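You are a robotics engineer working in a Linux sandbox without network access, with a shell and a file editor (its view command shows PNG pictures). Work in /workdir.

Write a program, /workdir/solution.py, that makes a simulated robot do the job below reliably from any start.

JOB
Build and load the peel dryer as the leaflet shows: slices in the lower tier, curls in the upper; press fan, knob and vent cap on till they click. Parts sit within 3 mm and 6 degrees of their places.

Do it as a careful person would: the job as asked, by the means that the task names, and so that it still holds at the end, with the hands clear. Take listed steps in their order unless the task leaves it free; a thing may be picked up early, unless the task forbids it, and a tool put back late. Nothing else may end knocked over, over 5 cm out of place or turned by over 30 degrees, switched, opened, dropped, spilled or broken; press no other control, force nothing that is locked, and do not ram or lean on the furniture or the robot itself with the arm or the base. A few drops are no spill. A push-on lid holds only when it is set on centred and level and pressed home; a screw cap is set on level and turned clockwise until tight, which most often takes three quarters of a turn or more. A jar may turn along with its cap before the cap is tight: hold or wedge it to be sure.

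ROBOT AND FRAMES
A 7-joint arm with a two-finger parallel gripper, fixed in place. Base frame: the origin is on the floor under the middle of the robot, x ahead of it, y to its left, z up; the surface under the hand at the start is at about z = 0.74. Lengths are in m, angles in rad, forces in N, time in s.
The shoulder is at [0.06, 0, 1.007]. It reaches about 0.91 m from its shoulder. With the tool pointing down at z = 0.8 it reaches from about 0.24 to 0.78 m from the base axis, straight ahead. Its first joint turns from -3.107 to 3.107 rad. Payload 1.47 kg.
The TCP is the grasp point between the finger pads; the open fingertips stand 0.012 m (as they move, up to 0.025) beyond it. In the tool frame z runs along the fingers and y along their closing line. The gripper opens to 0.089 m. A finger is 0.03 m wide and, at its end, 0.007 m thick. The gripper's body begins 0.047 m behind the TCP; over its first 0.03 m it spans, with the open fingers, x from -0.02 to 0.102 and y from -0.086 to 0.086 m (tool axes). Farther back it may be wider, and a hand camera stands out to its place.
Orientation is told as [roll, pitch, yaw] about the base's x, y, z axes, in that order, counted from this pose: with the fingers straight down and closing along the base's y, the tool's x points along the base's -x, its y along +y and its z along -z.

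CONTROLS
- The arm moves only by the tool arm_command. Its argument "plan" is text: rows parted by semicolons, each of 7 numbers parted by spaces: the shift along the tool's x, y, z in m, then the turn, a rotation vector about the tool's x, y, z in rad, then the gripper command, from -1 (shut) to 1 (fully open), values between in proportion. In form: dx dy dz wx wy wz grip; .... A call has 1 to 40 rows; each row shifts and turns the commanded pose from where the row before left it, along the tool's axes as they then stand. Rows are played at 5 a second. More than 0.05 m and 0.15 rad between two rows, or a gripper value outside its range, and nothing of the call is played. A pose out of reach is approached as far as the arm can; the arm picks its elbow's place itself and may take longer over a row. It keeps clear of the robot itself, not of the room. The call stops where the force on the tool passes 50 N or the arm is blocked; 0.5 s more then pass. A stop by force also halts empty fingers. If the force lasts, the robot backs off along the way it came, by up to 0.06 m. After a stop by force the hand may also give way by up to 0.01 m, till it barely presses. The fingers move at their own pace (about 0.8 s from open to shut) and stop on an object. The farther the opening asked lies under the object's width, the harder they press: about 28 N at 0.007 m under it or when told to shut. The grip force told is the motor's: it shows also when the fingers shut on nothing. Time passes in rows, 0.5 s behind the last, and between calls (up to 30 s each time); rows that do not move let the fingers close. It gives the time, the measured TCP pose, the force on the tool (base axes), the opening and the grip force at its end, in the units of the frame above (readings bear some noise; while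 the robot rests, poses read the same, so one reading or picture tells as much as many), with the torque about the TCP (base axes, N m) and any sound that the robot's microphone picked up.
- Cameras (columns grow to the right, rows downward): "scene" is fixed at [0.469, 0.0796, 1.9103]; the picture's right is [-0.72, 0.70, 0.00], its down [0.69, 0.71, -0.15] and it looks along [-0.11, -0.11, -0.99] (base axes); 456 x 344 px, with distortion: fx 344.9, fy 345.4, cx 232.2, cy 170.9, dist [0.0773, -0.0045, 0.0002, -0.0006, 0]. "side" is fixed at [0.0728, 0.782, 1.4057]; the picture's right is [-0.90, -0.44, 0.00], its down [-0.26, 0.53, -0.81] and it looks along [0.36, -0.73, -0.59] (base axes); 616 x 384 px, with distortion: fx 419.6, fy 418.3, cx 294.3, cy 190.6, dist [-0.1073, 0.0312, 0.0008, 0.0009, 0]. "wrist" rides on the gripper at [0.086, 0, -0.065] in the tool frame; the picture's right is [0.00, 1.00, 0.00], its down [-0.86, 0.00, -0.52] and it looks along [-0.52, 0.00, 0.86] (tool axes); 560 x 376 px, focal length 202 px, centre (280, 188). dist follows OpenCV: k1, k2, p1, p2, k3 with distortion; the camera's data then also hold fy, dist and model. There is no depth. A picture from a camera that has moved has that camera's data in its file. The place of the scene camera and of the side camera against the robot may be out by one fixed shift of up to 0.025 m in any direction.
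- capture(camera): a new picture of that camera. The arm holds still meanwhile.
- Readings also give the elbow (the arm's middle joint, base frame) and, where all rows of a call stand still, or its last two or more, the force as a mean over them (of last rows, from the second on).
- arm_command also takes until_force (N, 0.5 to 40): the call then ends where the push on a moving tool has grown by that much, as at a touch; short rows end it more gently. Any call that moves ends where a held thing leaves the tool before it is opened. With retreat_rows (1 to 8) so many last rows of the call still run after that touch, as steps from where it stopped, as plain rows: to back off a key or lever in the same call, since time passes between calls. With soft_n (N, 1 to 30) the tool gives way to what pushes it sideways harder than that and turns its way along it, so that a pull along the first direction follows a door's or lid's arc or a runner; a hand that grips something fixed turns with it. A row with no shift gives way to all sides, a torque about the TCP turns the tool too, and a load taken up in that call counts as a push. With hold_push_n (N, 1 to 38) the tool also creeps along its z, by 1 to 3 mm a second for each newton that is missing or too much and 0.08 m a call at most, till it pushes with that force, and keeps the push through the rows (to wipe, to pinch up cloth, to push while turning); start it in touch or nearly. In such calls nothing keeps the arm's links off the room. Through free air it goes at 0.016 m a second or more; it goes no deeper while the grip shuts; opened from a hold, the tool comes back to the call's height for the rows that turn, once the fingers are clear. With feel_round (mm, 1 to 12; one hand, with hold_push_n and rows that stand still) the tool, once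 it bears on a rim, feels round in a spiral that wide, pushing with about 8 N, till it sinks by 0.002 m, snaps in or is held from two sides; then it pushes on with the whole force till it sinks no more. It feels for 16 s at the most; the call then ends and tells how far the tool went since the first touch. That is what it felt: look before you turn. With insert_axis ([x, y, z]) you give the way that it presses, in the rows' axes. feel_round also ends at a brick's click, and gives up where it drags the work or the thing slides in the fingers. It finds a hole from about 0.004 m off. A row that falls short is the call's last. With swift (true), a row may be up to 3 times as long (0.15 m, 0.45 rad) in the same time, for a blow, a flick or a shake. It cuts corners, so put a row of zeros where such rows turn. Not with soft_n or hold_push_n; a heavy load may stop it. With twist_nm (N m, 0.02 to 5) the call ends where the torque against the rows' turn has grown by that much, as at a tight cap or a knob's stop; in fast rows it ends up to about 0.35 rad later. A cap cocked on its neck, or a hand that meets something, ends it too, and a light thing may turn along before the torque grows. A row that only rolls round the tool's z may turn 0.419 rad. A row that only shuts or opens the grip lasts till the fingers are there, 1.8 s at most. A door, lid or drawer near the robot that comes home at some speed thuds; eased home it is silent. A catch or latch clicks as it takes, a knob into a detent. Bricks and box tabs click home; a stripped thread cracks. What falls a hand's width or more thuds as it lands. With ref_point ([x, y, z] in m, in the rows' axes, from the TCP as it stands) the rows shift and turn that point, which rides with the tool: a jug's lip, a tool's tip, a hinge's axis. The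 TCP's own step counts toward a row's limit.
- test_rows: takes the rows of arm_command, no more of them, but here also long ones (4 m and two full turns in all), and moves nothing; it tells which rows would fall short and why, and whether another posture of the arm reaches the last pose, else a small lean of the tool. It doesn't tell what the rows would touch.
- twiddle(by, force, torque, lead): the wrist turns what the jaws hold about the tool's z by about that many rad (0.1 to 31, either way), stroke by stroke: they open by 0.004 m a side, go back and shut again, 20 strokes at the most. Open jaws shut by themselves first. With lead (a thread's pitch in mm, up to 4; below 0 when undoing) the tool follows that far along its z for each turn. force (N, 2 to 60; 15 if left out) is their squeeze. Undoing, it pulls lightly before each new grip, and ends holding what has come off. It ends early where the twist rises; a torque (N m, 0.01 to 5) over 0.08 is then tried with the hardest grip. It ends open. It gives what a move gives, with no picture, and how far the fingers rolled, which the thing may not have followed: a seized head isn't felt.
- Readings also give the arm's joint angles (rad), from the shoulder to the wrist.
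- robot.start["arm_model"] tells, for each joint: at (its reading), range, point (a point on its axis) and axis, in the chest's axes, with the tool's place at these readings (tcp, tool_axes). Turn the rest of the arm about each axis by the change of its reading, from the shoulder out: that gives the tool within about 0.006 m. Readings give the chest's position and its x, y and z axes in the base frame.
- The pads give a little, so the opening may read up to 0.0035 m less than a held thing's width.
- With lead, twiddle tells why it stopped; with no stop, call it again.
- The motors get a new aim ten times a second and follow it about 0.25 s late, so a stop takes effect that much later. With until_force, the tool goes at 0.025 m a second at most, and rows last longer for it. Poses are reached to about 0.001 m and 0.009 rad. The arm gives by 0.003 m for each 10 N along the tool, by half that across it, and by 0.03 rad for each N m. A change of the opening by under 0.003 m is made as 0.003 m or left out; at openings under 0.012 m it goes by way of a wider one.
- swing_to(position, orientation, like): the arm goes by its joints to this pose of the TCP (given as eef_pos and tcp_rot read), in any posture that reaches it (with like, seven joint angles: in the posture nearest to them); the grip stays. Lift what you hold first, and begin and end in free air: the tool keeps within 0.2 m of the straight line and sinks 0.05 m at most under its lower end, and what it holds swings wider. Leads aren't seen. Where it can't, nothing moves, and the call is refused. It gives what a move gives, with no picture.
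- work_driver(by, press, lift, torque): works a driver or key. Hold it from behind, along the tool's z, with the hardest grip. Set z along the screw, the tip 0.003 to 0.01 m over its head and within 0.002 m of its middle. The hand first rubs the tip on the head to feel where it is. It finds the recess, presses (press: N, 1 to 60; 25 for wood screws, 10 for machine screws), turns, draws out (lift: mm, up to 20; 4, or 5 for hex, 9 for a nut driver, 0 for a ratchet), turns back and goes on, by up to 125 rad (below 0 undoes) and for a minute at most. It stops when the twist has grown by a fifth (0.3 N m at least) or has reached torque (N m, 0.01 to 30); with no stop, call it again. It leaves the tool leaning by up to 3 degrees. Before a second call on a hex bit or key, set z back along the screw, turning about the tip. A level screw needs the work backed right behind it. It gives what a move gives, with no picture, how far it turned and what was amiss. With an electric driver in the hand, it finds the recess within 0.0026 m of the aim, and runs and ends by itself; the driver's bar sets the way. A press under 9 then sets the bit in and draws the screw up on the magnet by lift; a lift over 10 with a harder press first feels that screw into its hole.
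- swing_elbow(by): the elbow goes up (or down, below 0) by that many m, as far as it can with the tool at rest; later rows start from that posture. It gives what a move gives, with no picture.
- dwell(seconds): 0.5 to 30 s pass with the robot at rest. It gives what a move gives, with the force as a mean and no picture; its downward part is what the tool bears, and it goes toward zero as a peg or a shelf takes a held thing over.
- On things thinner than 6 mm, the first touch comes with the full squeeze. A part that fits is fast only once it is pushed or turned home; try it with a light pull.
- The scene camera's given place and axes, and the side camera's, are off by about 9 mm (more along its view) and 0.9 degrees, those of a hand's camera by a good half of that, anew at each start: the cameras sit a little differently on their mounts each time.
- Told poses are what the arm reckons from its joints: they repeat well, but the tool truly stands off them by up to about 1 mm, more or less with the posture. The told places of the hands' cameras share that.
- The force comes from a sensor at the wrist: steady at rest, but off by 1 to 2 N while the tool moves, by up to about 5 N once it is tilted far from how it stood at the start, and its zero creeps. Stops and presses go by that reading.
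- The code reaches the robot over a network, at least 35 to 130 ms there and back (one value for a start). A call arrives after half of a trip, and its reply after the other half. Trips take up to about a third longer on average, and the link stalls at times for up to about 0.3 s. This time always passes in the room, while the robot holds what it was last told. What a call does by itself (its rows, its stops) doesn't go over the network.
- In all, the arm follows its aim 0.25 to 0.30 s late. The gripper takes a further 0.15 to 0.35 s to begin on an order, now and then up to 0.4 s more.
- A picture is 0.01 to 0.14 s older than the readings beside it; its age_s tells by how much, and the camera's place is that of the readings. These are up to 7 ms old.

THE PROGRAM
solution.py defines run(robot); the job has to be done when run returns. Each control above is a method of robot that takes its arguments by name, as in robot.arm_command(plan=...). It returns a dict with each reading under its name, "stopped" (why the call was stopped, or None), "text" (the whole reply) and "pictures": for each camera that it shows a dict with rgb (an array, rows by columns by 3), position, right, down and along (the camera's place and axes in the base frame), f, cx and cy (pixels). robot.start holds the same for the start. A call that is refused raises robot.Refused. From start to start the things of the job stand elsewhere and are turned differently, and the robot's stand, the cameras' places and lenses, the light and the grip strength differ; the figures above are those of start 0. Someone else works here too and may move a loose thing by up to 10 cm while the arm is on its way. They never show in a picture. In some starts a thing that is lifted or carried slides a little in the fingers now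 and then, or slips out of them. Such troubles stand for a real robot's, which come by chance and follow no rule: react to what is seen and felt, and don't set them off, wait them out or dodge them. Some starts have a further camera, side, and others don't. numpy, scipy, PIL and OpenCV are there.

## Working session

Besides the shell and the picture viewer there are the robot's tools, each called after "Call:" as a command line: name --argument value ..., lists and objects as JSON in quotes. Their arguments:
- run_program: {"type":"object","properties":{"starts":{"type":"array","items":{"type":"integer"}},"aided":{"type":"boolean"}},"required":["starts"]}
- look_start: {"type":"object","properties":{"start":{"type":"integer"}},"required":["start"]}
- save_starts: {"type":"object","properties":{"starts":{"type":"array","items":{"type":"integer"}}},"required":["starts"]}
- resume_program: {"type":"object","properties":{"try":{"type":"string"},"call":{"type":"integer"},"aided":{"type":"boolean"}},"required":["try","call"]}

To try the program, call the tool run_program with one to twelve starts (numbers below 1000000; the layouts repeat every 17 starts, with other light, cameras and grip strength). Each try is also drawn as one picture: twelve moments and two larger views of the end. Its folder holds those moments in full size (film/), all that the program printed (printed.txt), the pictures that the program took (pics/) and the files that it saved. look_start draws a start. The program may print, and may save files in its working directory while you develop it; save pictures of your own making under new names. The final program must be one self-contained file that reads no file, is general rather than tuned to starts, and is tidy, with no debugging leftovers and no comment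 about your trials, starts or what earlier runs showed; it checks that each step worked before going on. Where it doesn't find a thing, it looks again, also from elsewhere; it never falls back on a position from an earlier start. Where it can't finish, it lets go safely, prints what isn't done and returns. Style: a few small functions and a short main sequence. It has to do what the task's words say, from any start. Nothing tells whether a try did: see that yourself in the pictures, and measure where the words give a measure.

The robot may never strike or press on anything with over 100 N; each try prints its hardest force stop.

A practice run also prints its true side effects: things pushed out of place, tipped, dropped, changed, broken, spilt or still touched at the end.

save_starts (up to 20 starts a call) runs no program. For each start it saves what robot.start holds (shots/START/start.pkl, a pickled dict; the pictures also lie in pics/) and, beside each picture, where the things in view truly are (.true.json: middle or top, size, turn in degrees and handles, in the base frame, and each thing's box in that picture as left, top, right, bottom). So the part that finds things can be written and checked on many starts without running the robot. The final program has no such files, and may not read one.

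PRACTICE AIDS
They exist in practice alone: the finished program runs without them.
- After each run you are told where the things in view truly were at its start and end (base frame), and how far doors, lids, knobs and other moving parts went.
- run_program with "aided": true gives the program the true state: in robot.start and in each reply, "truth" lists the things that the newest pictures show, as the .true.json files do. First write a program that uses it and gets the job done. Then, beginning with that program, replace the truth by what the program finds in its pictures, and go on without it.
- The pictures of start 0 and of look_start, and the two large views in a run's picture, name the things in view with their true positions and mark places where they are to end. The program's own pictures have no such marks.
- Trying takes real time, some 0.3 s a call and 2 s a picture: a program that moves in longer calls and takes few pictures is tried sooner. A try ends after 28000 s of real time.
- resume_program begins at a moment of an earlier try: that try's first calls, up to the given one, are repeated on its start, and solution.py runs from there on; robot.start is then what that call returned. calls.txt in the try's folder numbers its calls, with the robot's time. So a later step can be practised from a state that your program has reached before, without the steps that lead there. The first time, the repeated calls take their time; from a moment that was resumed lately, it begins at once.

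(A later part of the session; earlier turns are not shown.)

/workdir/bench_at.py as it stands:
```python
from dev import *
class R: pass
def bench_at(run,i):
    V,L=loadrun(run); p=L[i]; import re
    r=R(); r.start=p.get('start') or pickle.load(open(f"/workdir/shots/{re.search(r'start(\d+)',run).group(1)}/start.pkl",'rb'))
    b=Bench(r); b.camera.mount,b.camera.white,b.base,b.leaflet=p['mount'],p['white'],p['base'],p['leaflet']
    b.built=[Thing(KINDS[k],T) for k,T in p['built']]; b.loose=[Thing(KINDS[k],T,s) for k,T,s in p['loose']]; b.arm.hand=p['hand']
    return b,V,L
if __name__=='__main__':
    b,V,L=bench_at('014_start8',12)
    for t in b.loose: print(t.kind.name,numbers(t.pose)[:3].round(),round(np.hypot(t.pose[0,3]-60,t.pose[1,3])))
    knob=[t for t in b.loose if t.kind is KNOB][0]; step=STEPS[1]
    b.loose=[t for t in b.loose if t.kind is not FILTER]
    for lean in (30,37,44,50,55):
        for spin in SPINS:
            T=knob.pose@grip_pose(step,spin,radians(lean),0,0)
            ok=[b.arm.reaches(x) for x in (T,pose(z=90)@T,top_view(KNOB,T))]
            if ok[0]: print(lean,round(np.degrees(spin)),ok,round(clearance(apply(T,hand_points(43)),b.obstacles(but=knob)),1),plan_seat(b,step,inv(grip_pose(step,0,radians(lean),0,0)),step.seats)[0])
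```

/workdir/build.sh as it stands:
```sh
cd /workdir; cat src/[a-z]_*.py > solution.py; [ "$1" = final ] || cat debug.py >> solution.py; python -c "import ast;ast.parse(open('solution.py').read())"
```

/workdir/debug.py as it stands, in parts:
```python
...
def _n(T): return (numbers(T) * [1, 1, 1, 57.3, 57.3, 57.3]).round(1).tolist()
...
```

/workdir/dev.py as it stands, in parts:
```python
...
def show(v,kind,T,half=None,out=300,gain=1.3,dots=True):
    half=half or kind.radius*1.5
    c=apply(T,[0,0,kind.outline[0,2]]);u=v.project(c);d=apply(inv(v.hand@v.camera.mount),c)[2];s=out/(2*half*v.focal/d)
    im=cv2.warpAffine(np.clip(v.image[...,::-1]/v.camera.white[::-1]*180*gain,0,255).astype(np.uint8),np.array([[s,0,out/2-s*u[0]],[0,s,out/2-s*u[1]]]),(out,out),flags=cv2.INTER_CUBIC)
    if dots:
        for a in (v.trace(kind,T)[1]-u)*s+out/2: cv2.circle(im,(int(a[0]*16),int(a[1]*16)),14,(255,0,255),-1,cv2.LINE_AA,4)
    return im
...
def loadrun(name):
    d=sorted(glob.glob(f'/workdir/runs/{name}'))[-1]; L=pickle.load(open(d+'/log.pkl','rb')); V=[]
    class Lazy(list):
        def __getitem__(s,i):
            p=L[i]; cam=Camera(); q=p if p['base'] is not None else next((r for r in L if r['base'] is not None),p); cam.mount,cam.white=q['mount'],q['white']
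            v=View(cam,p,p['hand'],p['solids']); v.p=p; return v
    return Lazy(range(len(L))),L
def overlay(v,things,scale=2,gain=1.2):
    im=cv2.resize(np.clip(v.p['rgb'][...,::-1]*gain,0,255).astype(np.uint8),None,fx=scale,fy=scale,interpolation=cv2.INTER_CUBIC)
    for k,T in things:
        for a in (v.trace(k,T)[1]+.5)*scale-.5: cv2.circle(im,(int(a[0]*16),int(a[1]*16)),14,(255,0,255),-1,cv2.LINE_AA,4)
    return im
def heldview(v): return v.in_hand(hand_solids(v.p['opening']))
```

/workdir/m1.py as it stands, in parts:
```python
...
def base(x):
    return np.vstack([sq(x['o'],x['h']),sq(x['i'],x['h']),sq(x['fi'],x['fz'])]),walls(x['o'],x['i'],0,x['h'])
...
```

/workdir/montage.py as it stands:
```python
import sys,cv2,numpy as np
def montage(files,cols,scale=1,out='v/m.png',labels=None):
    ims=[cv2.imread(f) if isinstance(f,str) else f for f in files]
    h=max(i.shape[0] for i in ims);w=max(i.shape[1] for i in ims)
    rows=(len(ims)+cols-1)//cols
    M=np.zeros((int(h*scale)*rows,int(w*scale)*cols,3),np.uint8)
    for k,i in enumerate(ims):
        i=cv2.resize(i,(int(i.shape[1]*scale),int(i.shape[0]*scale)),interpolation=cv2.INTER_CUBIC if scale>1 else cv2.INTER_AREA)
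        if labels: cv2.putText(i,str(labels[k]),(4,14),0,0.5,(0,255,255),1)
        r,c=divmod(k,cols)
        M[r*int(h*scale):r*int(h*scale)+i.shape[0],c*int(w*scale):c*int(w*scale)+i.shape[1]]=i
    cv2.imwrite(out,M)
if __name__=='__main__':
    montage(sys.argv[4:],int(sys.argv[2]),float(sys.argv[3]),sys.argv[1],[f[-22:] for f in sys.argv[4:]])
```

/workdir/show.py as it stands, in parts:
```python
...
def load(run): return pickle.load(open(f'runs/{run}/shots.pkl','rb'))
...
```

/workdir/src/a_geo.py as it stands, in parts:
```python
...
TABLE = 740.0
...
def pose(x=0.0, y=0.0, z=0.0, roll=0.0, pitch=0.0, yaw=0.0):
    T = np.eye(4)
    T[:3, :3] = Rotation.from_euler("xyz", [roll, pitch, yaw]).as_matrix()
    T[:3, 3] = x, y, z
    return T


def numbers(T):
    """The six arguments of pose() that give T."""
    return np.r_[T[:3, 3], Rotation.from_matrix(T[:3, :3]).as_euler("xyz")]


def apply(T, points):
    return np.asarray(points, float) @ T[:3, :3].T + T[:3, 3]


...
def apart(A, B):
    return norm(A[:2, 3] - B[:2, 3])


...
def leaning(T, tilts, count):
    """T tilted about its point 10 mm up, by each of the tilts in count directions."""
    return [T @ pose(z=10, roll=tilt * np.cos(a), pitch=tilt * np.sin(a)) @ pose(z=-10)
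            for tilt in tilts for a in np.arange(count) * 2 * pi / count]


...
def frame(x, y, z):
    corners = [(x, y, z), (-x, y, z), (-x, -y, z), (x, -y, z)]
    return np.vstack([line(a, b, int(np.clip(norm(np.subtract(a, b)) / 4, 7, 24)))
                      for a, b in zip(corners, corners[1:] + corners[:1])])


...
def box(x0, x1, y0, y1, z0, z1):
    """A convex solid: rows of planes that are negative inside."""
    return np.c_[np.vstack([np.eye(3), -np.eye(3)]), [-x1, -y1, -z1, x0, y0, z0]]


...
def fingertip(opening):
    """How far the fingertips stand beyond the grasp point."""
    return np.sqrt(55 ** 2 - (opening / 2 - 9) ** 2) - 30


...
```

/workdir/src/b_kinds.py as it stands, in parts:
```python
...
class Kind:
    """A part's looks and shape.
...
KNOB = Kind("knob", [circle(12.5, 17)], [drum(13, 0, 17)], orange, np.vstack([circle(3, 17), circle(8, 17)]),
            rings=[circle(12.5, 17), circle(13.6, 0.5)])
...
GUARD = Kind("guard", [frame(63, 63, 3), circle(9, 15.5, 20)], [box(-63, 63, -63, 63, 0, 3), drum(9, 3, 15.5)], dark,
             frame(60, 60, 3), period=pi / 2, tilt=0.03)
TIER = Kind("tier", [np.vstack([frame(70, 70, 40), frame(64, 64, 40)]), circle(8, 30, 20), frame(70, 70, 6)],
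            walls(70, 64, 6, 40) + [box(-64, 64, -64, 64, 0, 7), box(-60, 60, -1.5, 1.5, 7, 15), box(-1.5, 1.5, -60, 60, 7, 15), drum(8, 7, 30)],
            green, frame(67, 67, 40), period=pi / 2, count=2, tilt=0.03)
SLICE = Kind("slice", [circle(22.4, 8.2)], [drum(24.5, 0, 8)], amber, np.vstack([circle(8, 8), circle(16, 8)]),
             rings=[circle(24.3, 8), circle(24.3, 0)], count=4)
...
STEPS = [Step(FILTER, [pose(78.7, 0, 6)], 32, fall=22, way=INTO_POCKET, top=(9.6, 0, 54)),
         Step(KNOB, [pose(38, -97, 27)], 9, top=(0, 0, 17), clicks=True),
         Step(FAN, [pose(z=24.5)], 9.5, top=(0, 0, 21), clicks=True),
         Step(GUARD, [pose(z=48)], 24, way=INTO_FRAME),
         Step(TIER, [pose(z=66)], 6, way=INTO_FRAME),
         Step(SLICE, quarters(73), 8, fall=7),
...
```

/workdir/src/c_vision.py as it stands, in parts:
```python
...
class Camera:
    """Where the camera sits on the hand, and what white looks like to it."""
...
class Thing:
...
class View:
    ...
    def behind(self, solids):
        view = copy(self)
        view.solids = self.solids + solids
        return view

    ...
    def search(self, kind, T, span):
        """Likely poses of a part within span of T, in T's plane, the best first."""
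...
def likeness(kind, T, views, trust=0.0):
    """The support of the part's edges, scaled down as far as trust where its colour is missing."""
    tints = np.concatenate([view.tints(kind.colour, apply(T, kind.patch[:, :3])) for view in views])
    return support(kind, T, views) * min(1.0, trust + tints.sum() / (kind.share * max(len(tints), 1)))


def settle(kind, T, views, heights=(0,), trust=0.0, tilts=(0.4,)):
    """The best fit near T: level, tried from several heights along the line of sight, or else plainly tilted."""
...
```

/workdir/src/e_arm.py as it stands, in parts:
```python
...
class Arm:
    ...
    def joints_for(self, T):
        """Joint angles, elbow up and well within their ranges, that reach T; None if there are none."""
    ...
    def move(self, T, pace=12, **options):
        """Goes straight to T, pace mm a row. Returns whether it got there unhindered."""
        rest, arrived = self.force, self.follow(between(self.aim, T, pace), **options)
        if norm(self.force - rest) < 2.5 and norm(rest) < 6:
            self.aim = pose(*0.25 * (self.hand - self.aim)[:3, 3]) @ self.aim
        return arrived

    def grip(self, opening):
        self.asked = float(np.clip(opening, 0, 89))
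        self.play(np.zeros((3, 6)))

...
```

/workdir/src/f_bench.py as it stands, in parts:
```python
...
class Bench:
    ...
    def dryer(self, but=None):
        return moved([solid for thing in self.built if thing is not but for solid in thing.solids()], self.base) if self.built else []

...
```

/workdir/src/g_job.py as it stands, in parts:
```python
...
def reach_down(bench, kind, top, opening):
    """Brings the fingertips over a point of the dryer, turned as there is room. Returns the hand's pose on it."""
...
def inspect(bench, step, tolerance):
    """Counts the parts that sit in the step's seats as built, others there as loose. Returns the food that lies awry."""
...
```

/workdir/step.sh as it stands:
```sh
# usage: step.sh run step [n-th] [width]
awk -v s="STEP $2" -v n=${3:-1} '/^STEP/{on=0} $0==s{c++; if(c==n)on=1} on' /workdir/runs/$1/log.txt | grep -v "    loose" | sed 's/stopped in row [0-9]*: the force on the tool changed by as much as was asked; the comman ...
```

Call:
resume_program --try "021_start5" --call 113

```text
start 5: the program ran to its end; ended at 257 s after 13 calls; force stops 0; side effects: dryer fan is still touched; dryer fan does not stay where it was left; picture: runs/024_start5/film.png
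truly, at the start (base frame, m): peel dryer base middle [0.372, 0.326, 0.776], turned -44.0 degrees; air filter middle [0.742, 0.132, 0.775], turned -45.0 degrees; fan guard middle [0.175, 0.373, 0.756], turned -148.0 degrees; drying tier middle [0.066, 0.514, 0.768], turned -44.0 degrees; mandarin slice middle [0.424, 0.161, 0.759], turned -45.0 degrees; mandarin slice middle [0.48, 0.104, 0.759], turned -45.0 degrees; mandarin slice middle [0.537, 0.047, 0.759], turned -45.0 degrees; mandarin slice middle [0.593, -0.009, 0.759], turned -45.0 degrees; drying tier middle [0.307, 0.516, 0.768], turned -44.0 degrees; peel curl middle [0.394, 0.07, 0.755], turned 24.0 degrees; peel curl middle [0.532, 0.166, 0.759], turned 82.0 degrees; peel curl middle [0.601, 0.094, 0.759], turned 128.0 degrees; peel curl middle [0.694, 0.083, 0.759], turned -168.0 degrees; dryer lid middle [0.234, 0.688, 0.759], turned 155.0 degrees; fan middle [0.818, 0.288, 0.75], turned -123.0 degrees; vent cap middle [0.716, 0.282, 0.75], turned -117.0 degrees
truly, at the end (base frame, m): peel dryer base middle [0.372, 0.326, 0.776], turned -43.0 degrees; air filter middle [0.441, 0.295, 0.773], turned -43.0 degrees; fan guard middle [0.175, 0.373, 0.756], turned -148.0 degrees; drying tier middle [0.066, 0.514, 0.768], turned -44.0 degrees; mandarin slice middle [0.424, 0.161, 0.759], turned -45.0 degrees; mandarin slice middle [0.48, 0.104, 0.759], turned -45.0 degrees; mandarin slice middle [0.537, 0.047, 0.759], turned -45.0 degrees; mandarin slice middle [0.593, -0.009, 0.759], turned -45.0 degrees; drying tier middle [0.307, 0.516, 0.768], turned -44.0 degrees; peel curl middle [0.394, 0.07, 0.755], turned 24.0 degrees; peel curl middle [0.532, 0.166, 0.759], turned 82.0 degrees; peel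 curl middle [0.601, 0.094, 0.759], turned 128.0 degrees; peel curl middle [0.694, 0.083, 0.759], turned -168.0 degrees; dryer lid middle [0.234, 0.688, 0.759], turned 155.0 degrees; fan middle [0.35, 0.346, 0.807], turned -90.0 degrees; vent cap middle [0.716, 0.282, 0.75], turned -117.0 degrees
target [363.5, 328.2, 851.1, 0.1, 29.9, -133.4] [ 0.78 -0.04  0.    2.73 -0.2  -0.07  0.18]
carried 250.1 [-0.7 -0.2  0.2] [ 0.6  -0.05  0.23  2.74 -0.01 -0.07  0.03]
dwell 251.2 [-2.5  2.6 -2. ] [ 0.62 -0.04  0.22  2.74  0.   -0.07  0.02]
swung 252.2 [ 3.9 -6.3  3.2] [ 0.63 -0.06  0.17  2.74 -0.07 -0.07  0.06]
dwell 253.3 [-20.6  17.9 -13.2] [ 0.76 -0.01  0.13  2.73  0.04 -0.07 -0.01]
dwell 254.3 [ 19.4 -14.6   8.4] [ 0.7  -0.05  0.08  2.73  0.02 -0.08  0.01]
dwell 255.4 [-16.6   8.5  -5.4] [ 0.63 -0.05  0.22  2.75 -0.09 -0.07  0.08]
dwell 256.5 [ 8.5 -0.8 -0.5] [ 0.79 -0.03  0.04  2.72  0.1  -0.08 -0.04]
```

```bash
cd /workdir; cat > t.py <<'E'
from bench_at import *
import json
for run in ['021_start5','021_start1','021_start2','021_start3','021_start6','021_start7','021_start9','021_start10']:
    b,V,L=bench_at(run,12); js=sorted(glob.glob(f'runs/{run}/pics/*wrist*.json'))[1:]
    J=[json.load(open(j)) for j in js]
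    D=np.array([np.multiply(j['position'],1000)-apply(p['hand'],[-86.2,0,64.5]) for j,p in zip(J,L)])
    m=np.median(D,axis=0); e=norm(D-m,axis=1)
    Q=[b.arm.joints_for(p['hand']) for p in L]
    print(run,'err pct',np.percentile(e,[50,80,95]).round(2),[(i,round(e[i],1),None if q is None else q[[1,3,5]].round(2).tolist()) for i,q in enumerate(Q) if q is None or q[5]<0.35 or e[i]>1.5])
E
python t.py | sed 's/np.float64//g'
```

```text
021_start5 err pct [0.33 0.47 1.06] [(18, (0.2), [0.54, 1.76, 0.34]), (20, (36.7), [-0.03, 2.73, -0.07]), (21, (6.1), [-0.05, 2.74, -0.07]), (22, (20.7), [-0.06, 2.74, -0.08]), (103, (1.7), [0.75, 1.37, 1.02])]
021_start1 err pct [0.36 0.6  0.88] [(16, (0.2), [-0.21, 2.79, 0.22]), (17, (0.4), [-0.03, 2.7, 0.12]), (110, (0.3), [-0.29, 2.91, 0.3])]
021_start2 err pct [0.36 0.56 0.84] [(102, (1.9), [0.99, 0.94, 1.21]), (111, (4.3), [1.01, 1.05, 0.88])]
021_start3 err pct [0.33 0.49 0.73] [(11, (1.6), [0.67, 1.4, 1.08])]
021_start6 err pct [0.35 0.5  0.78] [(19, (1.9), [0.99, 0.96, 1.19])]
021_start7 err pct [0.36 0.55 0.79] [(16, (0.3), [-0.06, 2.68, 0.01]), (17, (0.8), [0.1, 2.52, -0.0]), (76, (0.3), None)]
021_start9 err pct [0.37 0.58 0.84] [(123, (1.7), [0.93, 1.04, 1.17])]
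021_start10 err pct [0.33 0.56 0.78] [(40, (0.5), [-0.12, 2.68, 0.24]), (41, (0.2), [0.04, 2.6, 0.16]), (116, (0.3), [-0.08, 2.7, 0.33])]
```

```bash
cd /workdir && cat > t.py <<'E'
from bench_at import *
import json,re
for run in ['021_start1','021_start2','021_start6','021_start9']:
    V,L=loadrun(run); js=sorted(glob.glob(f'runs/{run}/pics/*wrist*.json'))[1:]
    calls={int(l.split()[0]):l.split()[-1] for l in open(f'runs/{run}/calls.txt') if l[0].isdigit()}
    J=[json.load(open(j)) for j in js]; prev=np.array([calls[int(j.split('/')[-1][:3])-1] for j in js])
    D=np.array([np.multiply(j['position'],1000)-apply(p['hand'],[-86.2,0,64.5]) for j,p in zip(J,L)])
    Rv=np.array([Rotation.from_matrix((p['hand']@Camera().mount)[:3,:3].T@np.array([j['right'],j['down'],j['along']]).T).as_rotvec() for j,p in zip(J,L)])*57.3
    for k in set(prev): print(run,k,(prev==k).sum(),D[prev==k].mean(0).round(2),D[prev==k].std(0).round(2),Rv[prev==k].mean(0).round(2),Rv[prev==k].std(0).round(2))
E
python t.py
```

```text
Traceback (most recent call last):
  File "/workdir/t.py", line 6, in <module>
    J=[json.load(open(j)) for j in js]; prev=np.array([calls[int(j.split('/')[-1][:3])-1] for j in js])
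                                                       ~~~~~^^^^^^^^^^^^^^^^^^^^^^^^^^^^^
KeyError: 610
```

```bash
cd /workdir && sed -i "s/prev=np.array(\[calls\[int(j.split('\/')\[-1\]\[:3\])-1\] for j in js\])/cs=sorted(c for c in calls if calls[c]=='capture'); prev=np.array([calls[c-1] for c in cs])/" t.py && python t.py
```

```text
021_start1 arm_command 25 [-0.75  0.38 -0.14] [0.16 0.19 0.2 ] [0.08 0.01 0.01] [0.04 0.04 0.04]
021_start1 swing_to 114 [-0.79  0.4  -0.06] [0.23 0.27 0.36] [ 0.09 -0.   -0.  ] [0.08 0.07 0.05]
021_start2 arm_command 24 [ 0.52 -0.33 -0.04] [0.17 0.21 0.22] [-0.   -0.02 -0.07] [0.05 0.04 0.04]
021_start2 swing_to 95 [ 0.54 -0.37 -0.16] [0.26 0.23 0.57] [-0.02 -0.02 -0.06] [0.05 0.07 0.05]
021_start6 arm_command 20 [-0.85  0.28 -0.13] [0.17 0.15 0.16] [-0.11  0.06 -0.01] [0.04 0.07 0.04]
021_start6 swing_to 86 [-0.76  0.29 -0.14] [0.24 0.24 0.37] [-0.09  0.04 -0.03] [0.07 0.08 0.06]
021_start9 arm_command 25 [ 0.74 -0.55 -0.07] [0.19 0.14 0.22] [-0.07 -0.02  0.04] [0.04 0.03 0.05]
021_start9 swing_to 109 [ 0.75 -0.52 -0.12] [0.26 0.23 0.38] [-0.03  0.    0.03] [0.08 0.06 0.05]
```

```bash
cd /workdir && cat > t.py <<'E'
from dev import *
V,L=loadrun('021_start10')
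ims=[overlay(V[i],[(KNOB,pose(512.2,-437.1,747.7))],scale=1.5) for i in (14,15)]
cv2.imwrite('v/a.png',np.hstack(ims))
print([(k,numbers(T).round(2).tolist()) for k,T,s in L[14]['loose'] if apart(T,pose(512,-437))<150])
E
python t.py
```

```text
[('slice', [364.82, -424.99, 756.54, 0.0, 0.0, -0.0]), ('knob', [512.66, -437.04, 748.68, 0.0, 0.0, 0.0]), ('curl', [468.05, -345.41, 748.53, -0.0, -0.0, 0.0]), ('curl', [431.98, -422.6, 740.21, 0.0, -0.0, 0.0])]
```

View /workdir/v/a.png

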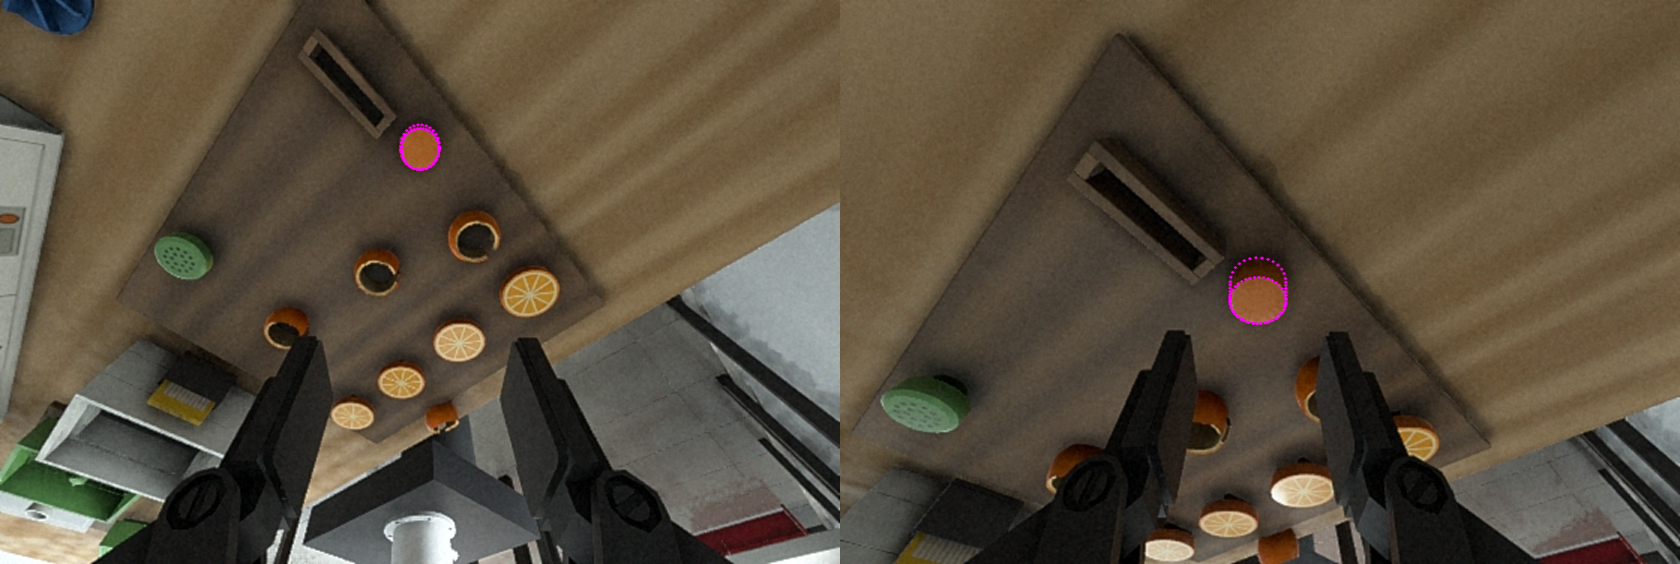

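```bash
cd /workdir && cat > t.py <<'E'
from dev import *
V,L=loadrun('021_start10')
F=[T for k,T,s in L[10]['loose'] if k=='filter'][0]
F=L[12]['hand']@L[12]['held'][1] if False else F
print(numbers(F))
ims=[]
for h,(a,b) in ((13,(10,35)),):
  H=Kind('h',[frame(a,b,h),frame(a,b,0)],[box(-a,a,-b,b,0,h)],grey,frame(a,b,h))
  T=pose(*F[:2,3],748,yaw=numbers(F)[5])
  ims+=[show(V[i],H,T,half=55,out=420,gain=2.2) for i in (14,15,10)]
cv2.imwrite('v/a.png',np.hstack(ims))
E
python t.py
```

```text
[ 566.79486364 -429.53880956  748.00843665    0.00001859    0.00003142   -1.56718554]
```

View /workdir/v/a.png

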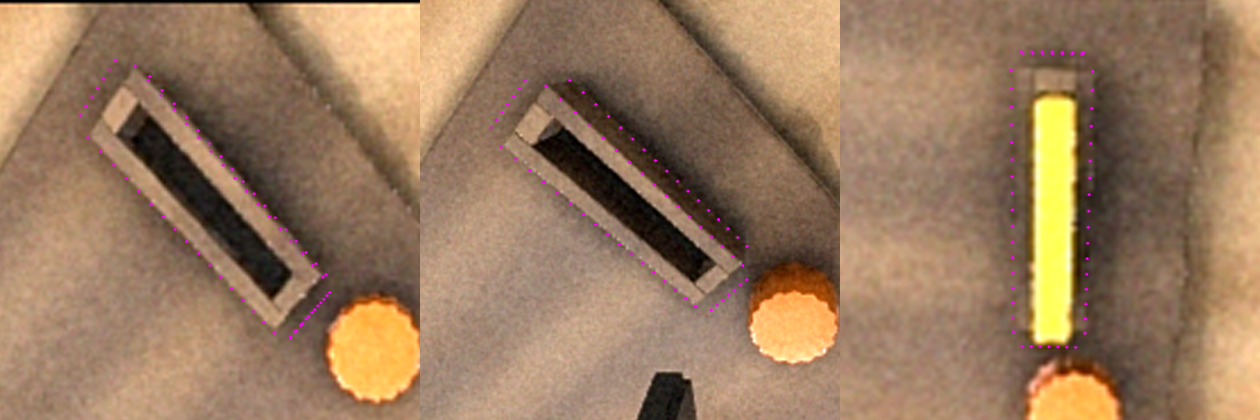

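```bash
cd /workdir && for r in runs/021_start*; do awk -v r=$r '/^STEP/{s=$2} /^  [a-z_]+ call/{ph=$1} /left the tool/{getline n; print r,s,ph,$3,$4,"|",substr(n,1,70)} /^    held/{split($0,a,"] "); split(a[2],c,","); z=c[3]+0; if (z<-2) print r,s,"SLIDE",substr($0,1,130)}' $r/log.txt; done | sed 's#runs/021_##; s/  */ /g' | grep -v "slice take"
```

```text
start1 guard SLIDE held [-1.0, 0.4, -0.1] [1.3, 0.2, -2.7] 0.67 open 17.6 25.0 true [0.6, -1.4, -0.9]
start1 guard SLIDE held [-0.1, -2.5, 0.1] [1.1, 0.1, -2.2] 0.67 open 17.9 24.7 true [0.2, -1.2, 0.6]
start1 tier SLIDE held [0.4, -0.5, 2.5] [0.4, 0.5, -5.9] 0.69 open 15.7 21.9 true [0.3, -0.2, -0.3]
start1 slice seat_part stopped stopped | !! seat_part the part slipped out of the fingers
start1 tier seat_part stopped stopped | !! seat_part the part slipped out of the fingers
start10 tier SLIDE held [-0.3, -0.8, 0.5] [0.5, -0.2, -5.7] 0.35 open 16.0 21.1 true [-2.2, -0.8, 0.8]
start3 fan SLIDE held [-0.7, -1.0, 0.0] [0.1, 0.5, -5.4] 0.71 open 17.7 20.1 true [-0.3, -0.8, 0.5]
start3 tier seat_part stopped stopped | !! seat_part the part slipped out of the fingers
start5 fan seat_part stopped stopped | !! move the part slipped out of the fingers
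start5 guard SLIDE held [0.1, -0.4, 0.0] [-1.7, -0.1, -9.3] 0.46 open 17.9 16.8 true [2.0, 0.4, 8.9]
start6 guard SLIDE held [-1.8, -0.3, 0.1] [-0.1, -0.5, -2.1] 0.61 open 18.0 24.5 true [-1.0, 0.3, 1.2]
```

```bash
cd /workdir && for r in 021_start1 021_start3 021_start5; do grep -n -B8 -A14 "slipped out" runs/$r/log.txt | grep -E "grip [0-9]|stopped|hunt|seat_part call|pic|held" | cut -c1-170 | head -40 | awk '/stopped/{f=1} {print}' | grep -B4 -A4 "left the tool" | cut -c1-140; echo; done; sh step.sh 021_start3 slice | grep "grip [0-9]" | tr -s ' ' | tr '\n' ';'
```

```text
375-      heard None stopped stopped in row 3: the held thing left the tool; the commanded pose is now the measured one [0.3, -0.4, -0.4] [0
376-      grip 46.7 -> 45.6 0.2
377-      grip 53 -> 53.2 0.0
378-      grip 45.7 -> 47.3 3.5
379-  seat_part call 321
380-      heard None stopped stopped in row 16: the held thing left the tool; the commanded pose is now the measured one [0.3, -0.7, -0.5] [
384-      grip 53.5 -> 53.2 0.2
385-    pic 62 call 327 t 665.1 [458.8, 165.5, 927.0, 0.1, 11.5, -157.5]
386-    pic 63 call 329 t 667.8 [523.8, 117.6, 926.9, 0.2, 11.4, -94.5]
387-    pic 64 call 331 t 672.1 [471.4, 245.4, 926.8, -0.1, 11.3, 139.7]
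--
455-      grip 32 -> 31.9 0.0
457-    pic 82 call 387 t 804.1 [35.8, 510.7, 834.4, -0.1, -0.3, -101.7]
460-      grip 8 -> 16.0 20.1
461-  seat_part call 391
462-      heard None stopped stopped in row 8: the held thing left the tool; the commanded pose is now the measured one [0.2, -0.6, -0.2] [0
466-      grip 25 -> 24.9 0.0
467-    pic 83 call 397 t 821.6 [120.0, 429.4, 918.2, -0.1, 11.4, -97.9]
468-    pic 84 call 399 t 824.3 [193.9, 461.7, 918.1, 0.0, 11.7, -34.8]
469-    pic 85 call 401 t 828.7 [57.6, 480.7, 918.2, 0.0, 11.5, -161.1]

368-      grip 32 -> 32.5 0.1
370-    pic 65 call 314 t 645.8 [325.8, 394.5, 835.1, -0.0, -0.4, -106.2]
373-      grip 8 -> 16.0 17.9
374-  seat_part call 318
375-      heard None stopped stopped in row 12: the held thing left the tool; the commanded pose is now the measured one [-0.4, 0.4, -0.5] [
379-      grip 25 -> 24.8 0.0
380-    pic 66 call 324 t 663.8 [346.4, 229.7, 929.1, 0.1, 11.6, -141.1]
381-    pic 67 call 326 t 666.6 [422.5, 202.9, 929.8, 0.0, 11.4, -78.0]
382-    pic 68 call 328 t 670.9 [336.7, 309.5, 929.6, 0.0, 11.5, 156.0]

134-    pic 21 call 124 t 257.2 [341.4, 340.4, 848.4, 0.0, 29.7, -130.7]
135-    held [-0.0, -0.0, -0.0] [-0.0, -0.1, -0.1] 0.64 open 17.9 18.8 true [-2.3, 4.9, 2.8]
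138-    pic 22 call 127 t 260.4 [370.0, 323.1, 856.7, 0.4, 30.9, -133.8]
139-    held [-0.0, -0.0, -0.0] [-0.0, -0.1, -0.0] 0.56 open 17.9 18.6 true [6.2, -17.3, -11.1]
141-      heard None stopped stopped in row 4: the held thing left the tool; the commanded pose is now the measured one [-0.1, 0.0, -0.5] [0
146-      grip 27 -> 26.8 0.0
147-    pic 23 call 133 t 270.2 [319.3, 281.7, 935.6, 0.2, 11.7, -132.5]
148-    pic 24 call 135 t 272.7 [397.8, 266.0, 935.7, -0.1, 11.3, -69.7]
149-    pic 25 call 137 t 276.9 [297.0, 358.8, 935.7, 0.0, 11.4, 164.2]

 grip 59 -> 59.2 0.1; grip 46.7 -> 47.3 3.6; grip 53.5 -> 53.2 0.0; grip 59 -> 59.2 0.2; grip 46.7 -> 47.6 4.0; grip 53.5 -> 53.2 0.1; grip 59 -> 59.2 0.1; grip 46.7 -> 47.9 4.0; grip 53.5 -> 53.6 0.1; grip 14 -> 13.6 0.1; grip 60 -> 60.0 0.1; grip 59 -> 60.0 0.0; grip 46.7 -> 47.9 4.0; grip 53.5 -> 53.2 0.0;
```

```bash
cd /workdir && for r in 1 2 5 6 7 9; do echo "== $r"; sh step.sh 021_start$r guard 1 130 | grep -E "held|lower|pic" | awk '/pic/{p=$2} /held|lower/{print p,$0}' | tr -s ' '; done; cat > t.py <<'E'
from dev import *
ims=[]
for r in (5,1):
    V,L=loadrun(f'021_start{r}')
    I=[i for i,p in enumerate(L) if p['held'] and p['held'][0]=='guard']
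    for i in I[:2]: ims.append(overlay(heldview(V[i]),[(GUARD,L[I[0]]['held'][1])],scale=1.5,gain=2))
cv2.imwrite('v/a.png',np.vstack([np.hstack(ims[:2]),np.hstack(ims[2:])]))
E
python t.py
```

```text
== 1
24 held [-0.4,-0.0,0.0] [0.3,0.5,-0.0] 0.66 open 17.6 24.6 true [-0.0,-0.3,-1.0]
25 held [-0.9,0.2,-0.2] [-0.7,0.7,0.4] 0.63 open 17.6 24.3 true [1.1,-0.6,-1.2]
26 held [1.0,-0.2,0.3] [-1.4,-0.2,2.7] 0.75 open 17.6 24.4 true [2.5,-0.5,-4.3]
26 lower 0 False [-0.5,1.3,22.6,-0.0,-0.9,0.2]
27 held [-1.0,0.4,-0.1] [1.3,0.2,-2.7] 0.67 open 17.6 25.0 true [0.6,-1.4,-0.9]
28 held [-0.1,-2.5,0.1] [1.1,0.1,-2.2] 0.67 open 17.9 24.7 true [0.2,-1.2,0.6]
29 held [0.1,0.5,-0.1] [-2.2,0.2,2.0] 0.62 open 17.6 24.6 true [3.0,-1.2,-0.9]
29 lower 1 True [-0.3,3.1,3.3,-0.3,0.1,-0.0]
== 2
24 held [-0.1,-0.1,0.2] [-0.3,0.4,0.0] 0.67 open 17.6 21.8 true [-0.2,-0.4,-0.9]
25 held [0.0,0.1,-0.1] [-0.0,-0.1,-0.0] 0.66 open 17.6 22.0 true [0.5,-0.7,-0.8]
26 held [-0.0,-0.4,-0.0] [-1.3,-0.0,2.7] 0.81 open 17.6 21.8 true [1.7,-0.9,-3.3]
27 held [0.9,-2.1,0.3] [2.3,-0.5,-0.8] 0.55 open 17.6 21.6 true [-0.0,-0.0,-2.6]
27 lower 0 True [-0.9,0.1,2.9,-1.9,1.4,0.4]
== 5
34 held [0.4,-0.2,-0.4] [-0.1,-0.2,0.1] 0.57 open 17.9 17.1 true [0.3,0.0,-0.4]
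35 held [0.4,-0.1,0.3] [-0.3,-0.2,0.0] 0.69 open 17.9 16.9 true [1.0,0.4,-0.4]
36 held [-0.0,-0.3,-0.0] [-0.6,0.2,0.0] 0.73 open 17.5 16.8 true [0.3,0.3,-0.6]
37 held [0.1,-0.4,0.0] [-1.7,-0.1,-9.3] 0.46 open 17.9 16.8 true [2.0,0.4,8.9]
37 lower 0 True [2.9,0.8,-8.4,-0.1,0.5,0.0]
== 6
24 held [-1.8,-0.3,0.1] [-0.1,-0.5,-2.1] 0.61 open 18.0 24.5 true [-1.0,0.3,1.2]
25 held [0.2,-0.1,-0.1] [-0.6,-0.1,-0.0] 0.56 open 18.0 25.1 true [0.2,-0.0,1.4]
26 held [0.1,-0.3,-0.3] [-0.2,-0.8,0.0] 0.55 open 18.0 24.7 true [0.8,0.6,1.3]
27 held [0.1,-0.1,0.1] [-1.3,0.1,-0.1] 0.45 open 18.0 24.4 true [2.2,0.8,2.2]
27 lower 0 True [2.4,0.9,-0.7,0.1,0.1,-0.1]
== 7
24 held [-1.4,0.2,-0.2] [1.0,-0.2,-1.6] 0.68 open 17.6 19.3 true [-0.7,-0.4,0.7]
25 held [-0.0,0.0,-0.1] [0.0,0.0,-0.0] 0.68 open 17.6 19.3 true [0.1,-0.4,1.4]
26 held [0.1,0.1,0.3] [-0.3,-0.0,0.0] 0.65 open 17.6 19.4 true [0.2,-0.3,1.3]
27 held [-0.8,0.2,-0.3] [-1.7,1.1,3.0] 0.72 open 17.6 19.0 true [1.7,-1.4,-1.6]
27 lower 0 True [2.3,-1.2,3.1,0.9,0.1,-0.3]
== 9
24 held [0.5,0.3,0.2] [-0.7,-0.2,0.0] 0.65 open 17.6 18.7 true [0.7,0.3,0.0]
25 held [0.3,-0.1,-0.3] [-0.0,0.1,0.0] 0.68 open 17.6 19.0 true [0.2,0.9,0.4]
26 held [-0.7,-1.2,0.0] [-0.7,0.8,1.1] 0.71 open 17.6 18.2 true [0.9,-0.9,-1.3]
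26 lower 0 False [0.8,-1.3,21.5,-0.2,1.4,0.0]
27 held [-0.1,0.5,0.0] [1.0,-0.6,-0.0] 0.67 open 17.6 18.6 true [0.6,-0.6,-1.4]
28 held [-0.4,-0.8,0.0] [-1.8,0.2,1.7] 0.72 open 17.6 18.3 true [1.7,0.5,-2.3]
29 held [-0.4,0.7,-0.2] [1.0,1.1,-1.3] 0.61 open 17.6 18.8 true [1.1,-1.4,-1.0]
29 lower 1 True [-0.0,-1.3,13.0,0.7,0.1,-0.0]
```

View /workdir/v/a.png

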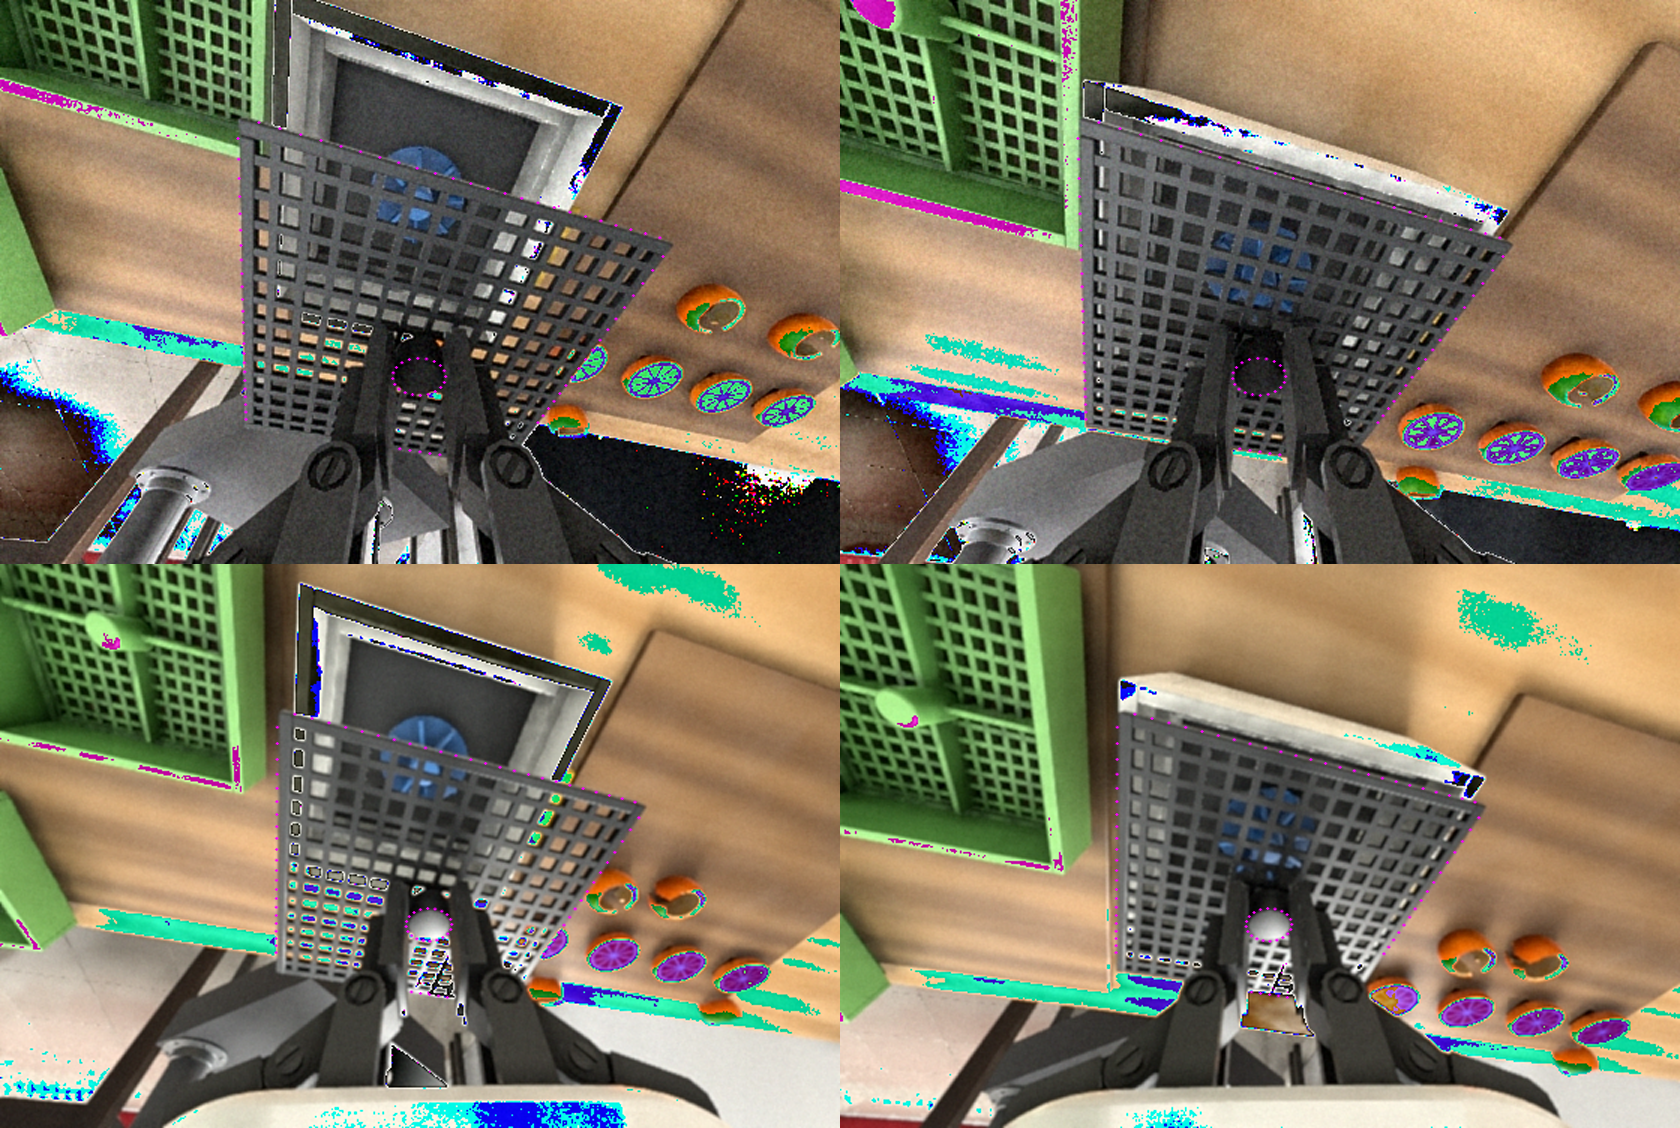

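```bash
cd /workdir && sed -i 's/np.clip(v.p\[.rgb.\]\[...,::-1\]\*gain/np.clip(v.p["rgb"][...,::-1]*float(gain)/' dev.py && cat > t.py <<'E'
from bench_at import *
b,V,L=bench_at('021_start1',62)
views=[V[i].behind(b.dryer()) for i in (62,63,64)]
def tell(t): 
    c=apply(t.pose,[0,0,4]); return c.round(1).tolist(), round(np.degrees(np.arccos(t.pose[2,2]))), round(np.degrees(np.arctan2(t.pose[1,2],t.pose[0,2]))), round(t.score,3)
x,y,z=529.9,195.0,799.6
level=[pose(x,y,h) for h in np.arange(TABLE,z+5,9)]
for name,planes in (('level',level),('tilt',[T for p in level for T in leaning(p,(0.3,0.65,1.0),8)])):
    t0=time.time()
    starts=[T for p in planes for T in views[0].search(SLICE,p,110)]
    t1=time.time()
    starts.sort(key=lambda T:-likeness(SLICE,T,views)); t2=time.time()
    print(name,len(starts),t1-t0,t2-t1)
    for T in starts[:8]:
        print(tell(Thing(SLICE,T,likeness(SLICE,T,views))),tell(settle(SLICE,T,views,tilts=(.35,.7))))
    print(time.time()-t2)
E
python t.py
```

```text
level 28 0.06829214096069336 0.27243852615356445
([533.9, 171.0, 753.0], 0, 0, np.float64(0.745)) ([534.5, 170.6, 756.0], 0, 138, np.float64(0.761))
([533.9, 173.0, 762.0], 0, 0, np.float64(0.727)) ([534.3, 171.0, 758.1], 11, 175, np.float64(0.802))
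([533.9, 173.0, 771.0], 0, 0, np.float64(0.724)) ([534.6, 171.5, 762.6], 0, 163, np.float64(0.757))
([535.9, 173.0, 744.0], 0, 0, np.float64(0.701)) ([534.3, 171.8, 757.3], 33, 116, np.float64(0.823))
([533.9, 175.0, 780.0], 0, 0, np.float64(0.644)) ([533.4, 173.8, 775.8], 18, -47, np.float64(0.773))
([535.9, 175.0, 789.0], 0, 0, np.float64(0.468)) ([533.3, 174.1, 778.8], 19, -41, np.float64(0.758))
([537.9, 173.0, 807.0], 0, 0, np.float64(0.448)) ([536.6, 170.8, 803.0], 17, 75, np.float64(0.512))
([531.9, 177.0, 798.0], 0, 0, np.float64(0.417)) ([534.9, 174.6, 797.7], 41, 145, np.float64(0.592))
6.958679437637329
tilt 666 1.8828601837158203 6.8338892459869385
([533.3, 172.6, 765.6], 37, 132, np.float64(0.824)) ([534.1, 172.5, 764.1], 36, 116, np.float64(0.853))
([533.7, 174.4, 773.8], 37, 132, np.float64(0.798)) ([534.3, 172.9, 767.4], 38, 119, np.float64(0.876))
([533.6, 174.8, 774.5], 17, -46, np.float64(0.743)) ([534.6, 171.7, 763.7], 0, 134, np.float64(0.758))
([534.1, 172.2, 767.6], 17, 134, np.float64(0.743)) ([534.3, 171.1, 759.2], 12, 174, np.float64(0.801))
([533.9, 173.0, 769.5], 17, 0, np.float64(0.741)) ([534.6, 171.3, 761.7], 0, 166, np.float64(0.756))
([533.6, 174.8, 756.5], 17, -46, np.float64(0.736)) ([534.6, 172.4, 761.9], 35, 120, np.float64(0.849))
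([533.9, 172.2, 768.8], 17, 90, np.float64(0.734)) ([534.6, 171.4, 761.9], 0, 163, np.float64(0.758))
([533.6, 171.0, 762.9], 17, 180, np.float64(0.733)) ([534.2, 170.8, 757.7], 0, 147, np.float64(0.763))
7.115685939788818
```

```bash
cd /workdir && sh step.sh 021_start6 slice 1 170 | grep -E "pic|inspect|hunt|hold_push|0.3,\)" | head -24; cat > t.py <<'E'
from dev import *
V,L=loadrun('021_start6')
I=[i for i,p in enumerate(L) if any(k=='tier' for k,_ in p['built'])][8:14]
print(I)
ims=[show(V[i],TIER,L[i]['base']@pose(z=66-25),half=80,out=520,dots=False) for i in I[2:5]]
cv2.imwrite('v/a.png',np.hstack(ims))
E
python t.py
```

```text
    pic 38 call 213 t 408.8 [308.9,-175.7,930.0,-0.2,0.2,164.8]
    pic 39 call 216 t 418.8 [337.2,-181.4,824.7,-0.2,0.1,163.9]
    pic 40 call 224 t 438.0 [510.6,-27.9,904.9,-0.1,0.3,135.0]
    pic 41 call 229 t 444.5 [441.2,-30.4,1017.1,0.1,11.6,175.7]
    pic 42 call 231 t 447.1 [478.3,-102.4,1016.5,0.1,11.6,-121.6]
    pic 43 call 233 t 451.3 [489.1,34.2,1016.9,0.0,11.6,112.5]
    hunt [518.3,-36.3,889.7] [('slice',[548.1,-66.4,816.7,-0.0,-0.0,-0.0],0.9)]
    pic 44 call 235 t 461.0 [459.3,-23.7,962.7,-0.1,11.7,176.6]
    pic 45 call 237 t 462.3 [543.4,-29.7,932.6,-0.1,11.5,176.5]
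  inspect 1 built; awry [[8.8,8.7,0.0,0.0,-0.0,0.0]] loose [] true [[-9.6,7.7,-0.9]]
      move (0.3,) 2N False left [-0.4,-0.2,-6.3] F [0.0,-0.5,0.6]
      move (0.4,) {'hold_push_n': 2} True left [1.1,0.1,0.6] F [0.8,-1.2,1.8]
    pic 46 call 246 t 489.1 [458.6,-24.5,962.6,0.0,11.4,176.8]
    pic 47 call 248 t 490.4 [544.2,-30.1,933.0,0.0,11.1,176.7]
  inspect 1 built; awry [[6.0,5.3,0.0,0.0,-0.0,-0.0]] loose [] true [[-5.4,5.4,0.0]]
      move (0.3,) 2N False left [-0.1,-0.0,-6.3] F [-0.2,-0.6,0.6]
      move (0.4,) {'hold_push_n': 2} True left [0.9,-0.2,0.6] F [0.6,-1.6,2.5]
    pic 48 call 257 t 514.8 [458.2,-23.5,962.9,0.0,11.5,176.5]
    pic 49 call 259 t 516.1 [543.7,-28.5,932.6,0.0,11.2,176.5]
  inspect 1 built; awry [[5.9,5.3,0.0,0.0,-0.0,-0.0]] loose [] true [[-5.7,5.2,0.1]]
      move (0.3,) 2N False left [-0.5,-0.3,-6.0] F [0.3,-0.8,-0.2]
      move (0.4,) {'hold_push_n': 2} True left [1.5,0.4,0.8] F [-0.1,-0.9,2.0]
    pic 50 call 268 t 541.6 [457.7,-23.7,962.5,0.1,11.6,176.6]
    pic 51 call 270 t 543.0 [542.9,-28.2,932.8,0.0,11.3,176.6]
[46, 47, 48, 49, 50, 51]
```

View /workdir/v/a.png

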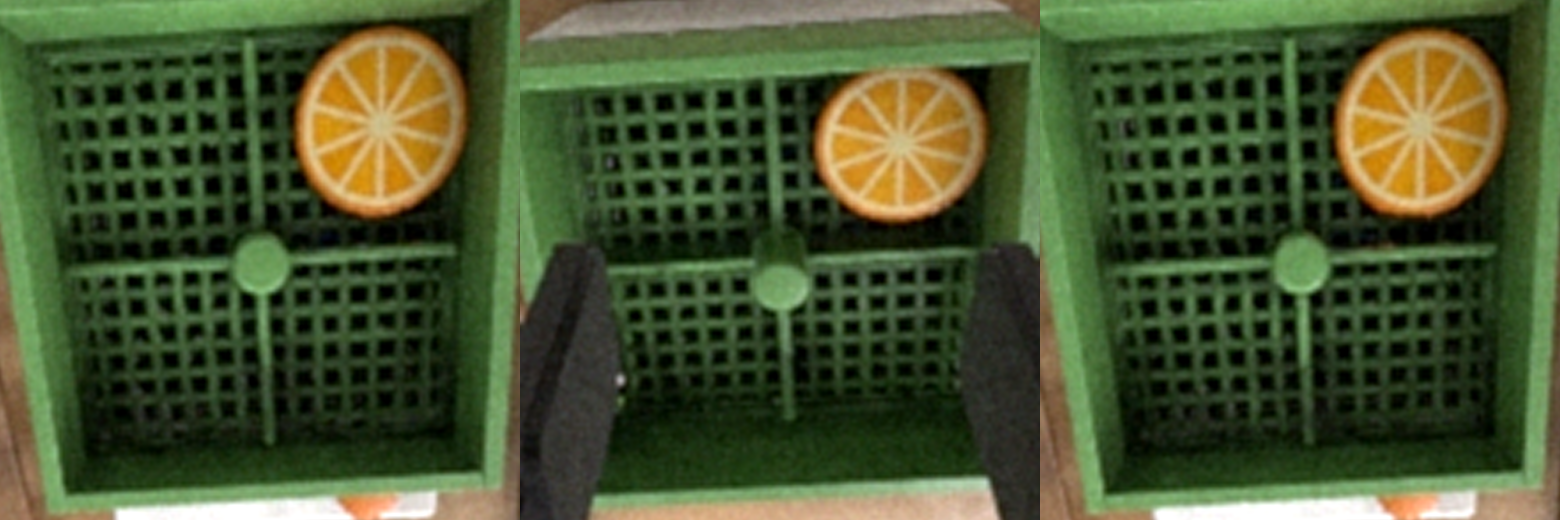

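```bash
cd /workdir && cat > x.py <<'E'
def push(bench, thing, seat, force, shift, turn=0, at=(0,0)):
    arm, height = bench.arm, 8
    hand = reach_down(bench, thing.kind, pose(*apply(thing.pose, [0, 0, height / 2]) + [*at, height / 2 + 4]), 14)
    arm.move(hand, 4, until_force=3)
    if not arm.move(hand @ pose(z=-8), 0.3, until_force=2):
        z=arm.hand[2,3]-fingertip(14)-bench.base[2,3]
        arm.move(pose(*shift) @ arm.aim @ pose(yaw=turn), 0.4, hold_push_n=force)
        print('  touch z',round(z,1),'force',arm.force)
        arm.aim = arm.hand
    arm.move(pose(z=60) @ arm.aim, 5)
    arm.grip(60)
def main(b):
    step=STEPS[5]
    b.built=[t for t in b.built if t.kind is not SLICE]
    for name,force,turn in (('twist',2,0.5),('3.5',3.5,0),('3.5 twist',3.5,0.5),('5',5,0)):
        awry=inspect(b,step,1.0)
        print([_n(inv(b.base@s)@t.pose) for t,s in awry])
        if not awry: break
        t,s=awry[0]; b.built=[t for t in b.built if t.kind is not SLICE]
        print(name); push(b,t,s,force,(b.base@s-t.pose)[:2,3],turn)
    print([_n(inv(b.base@s)@t.pose) for t,s in inspect(b,step,0.1)])
E
python resume.py 021_start6 49 x.py
```

```text
resume 021_start6 call 259
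```

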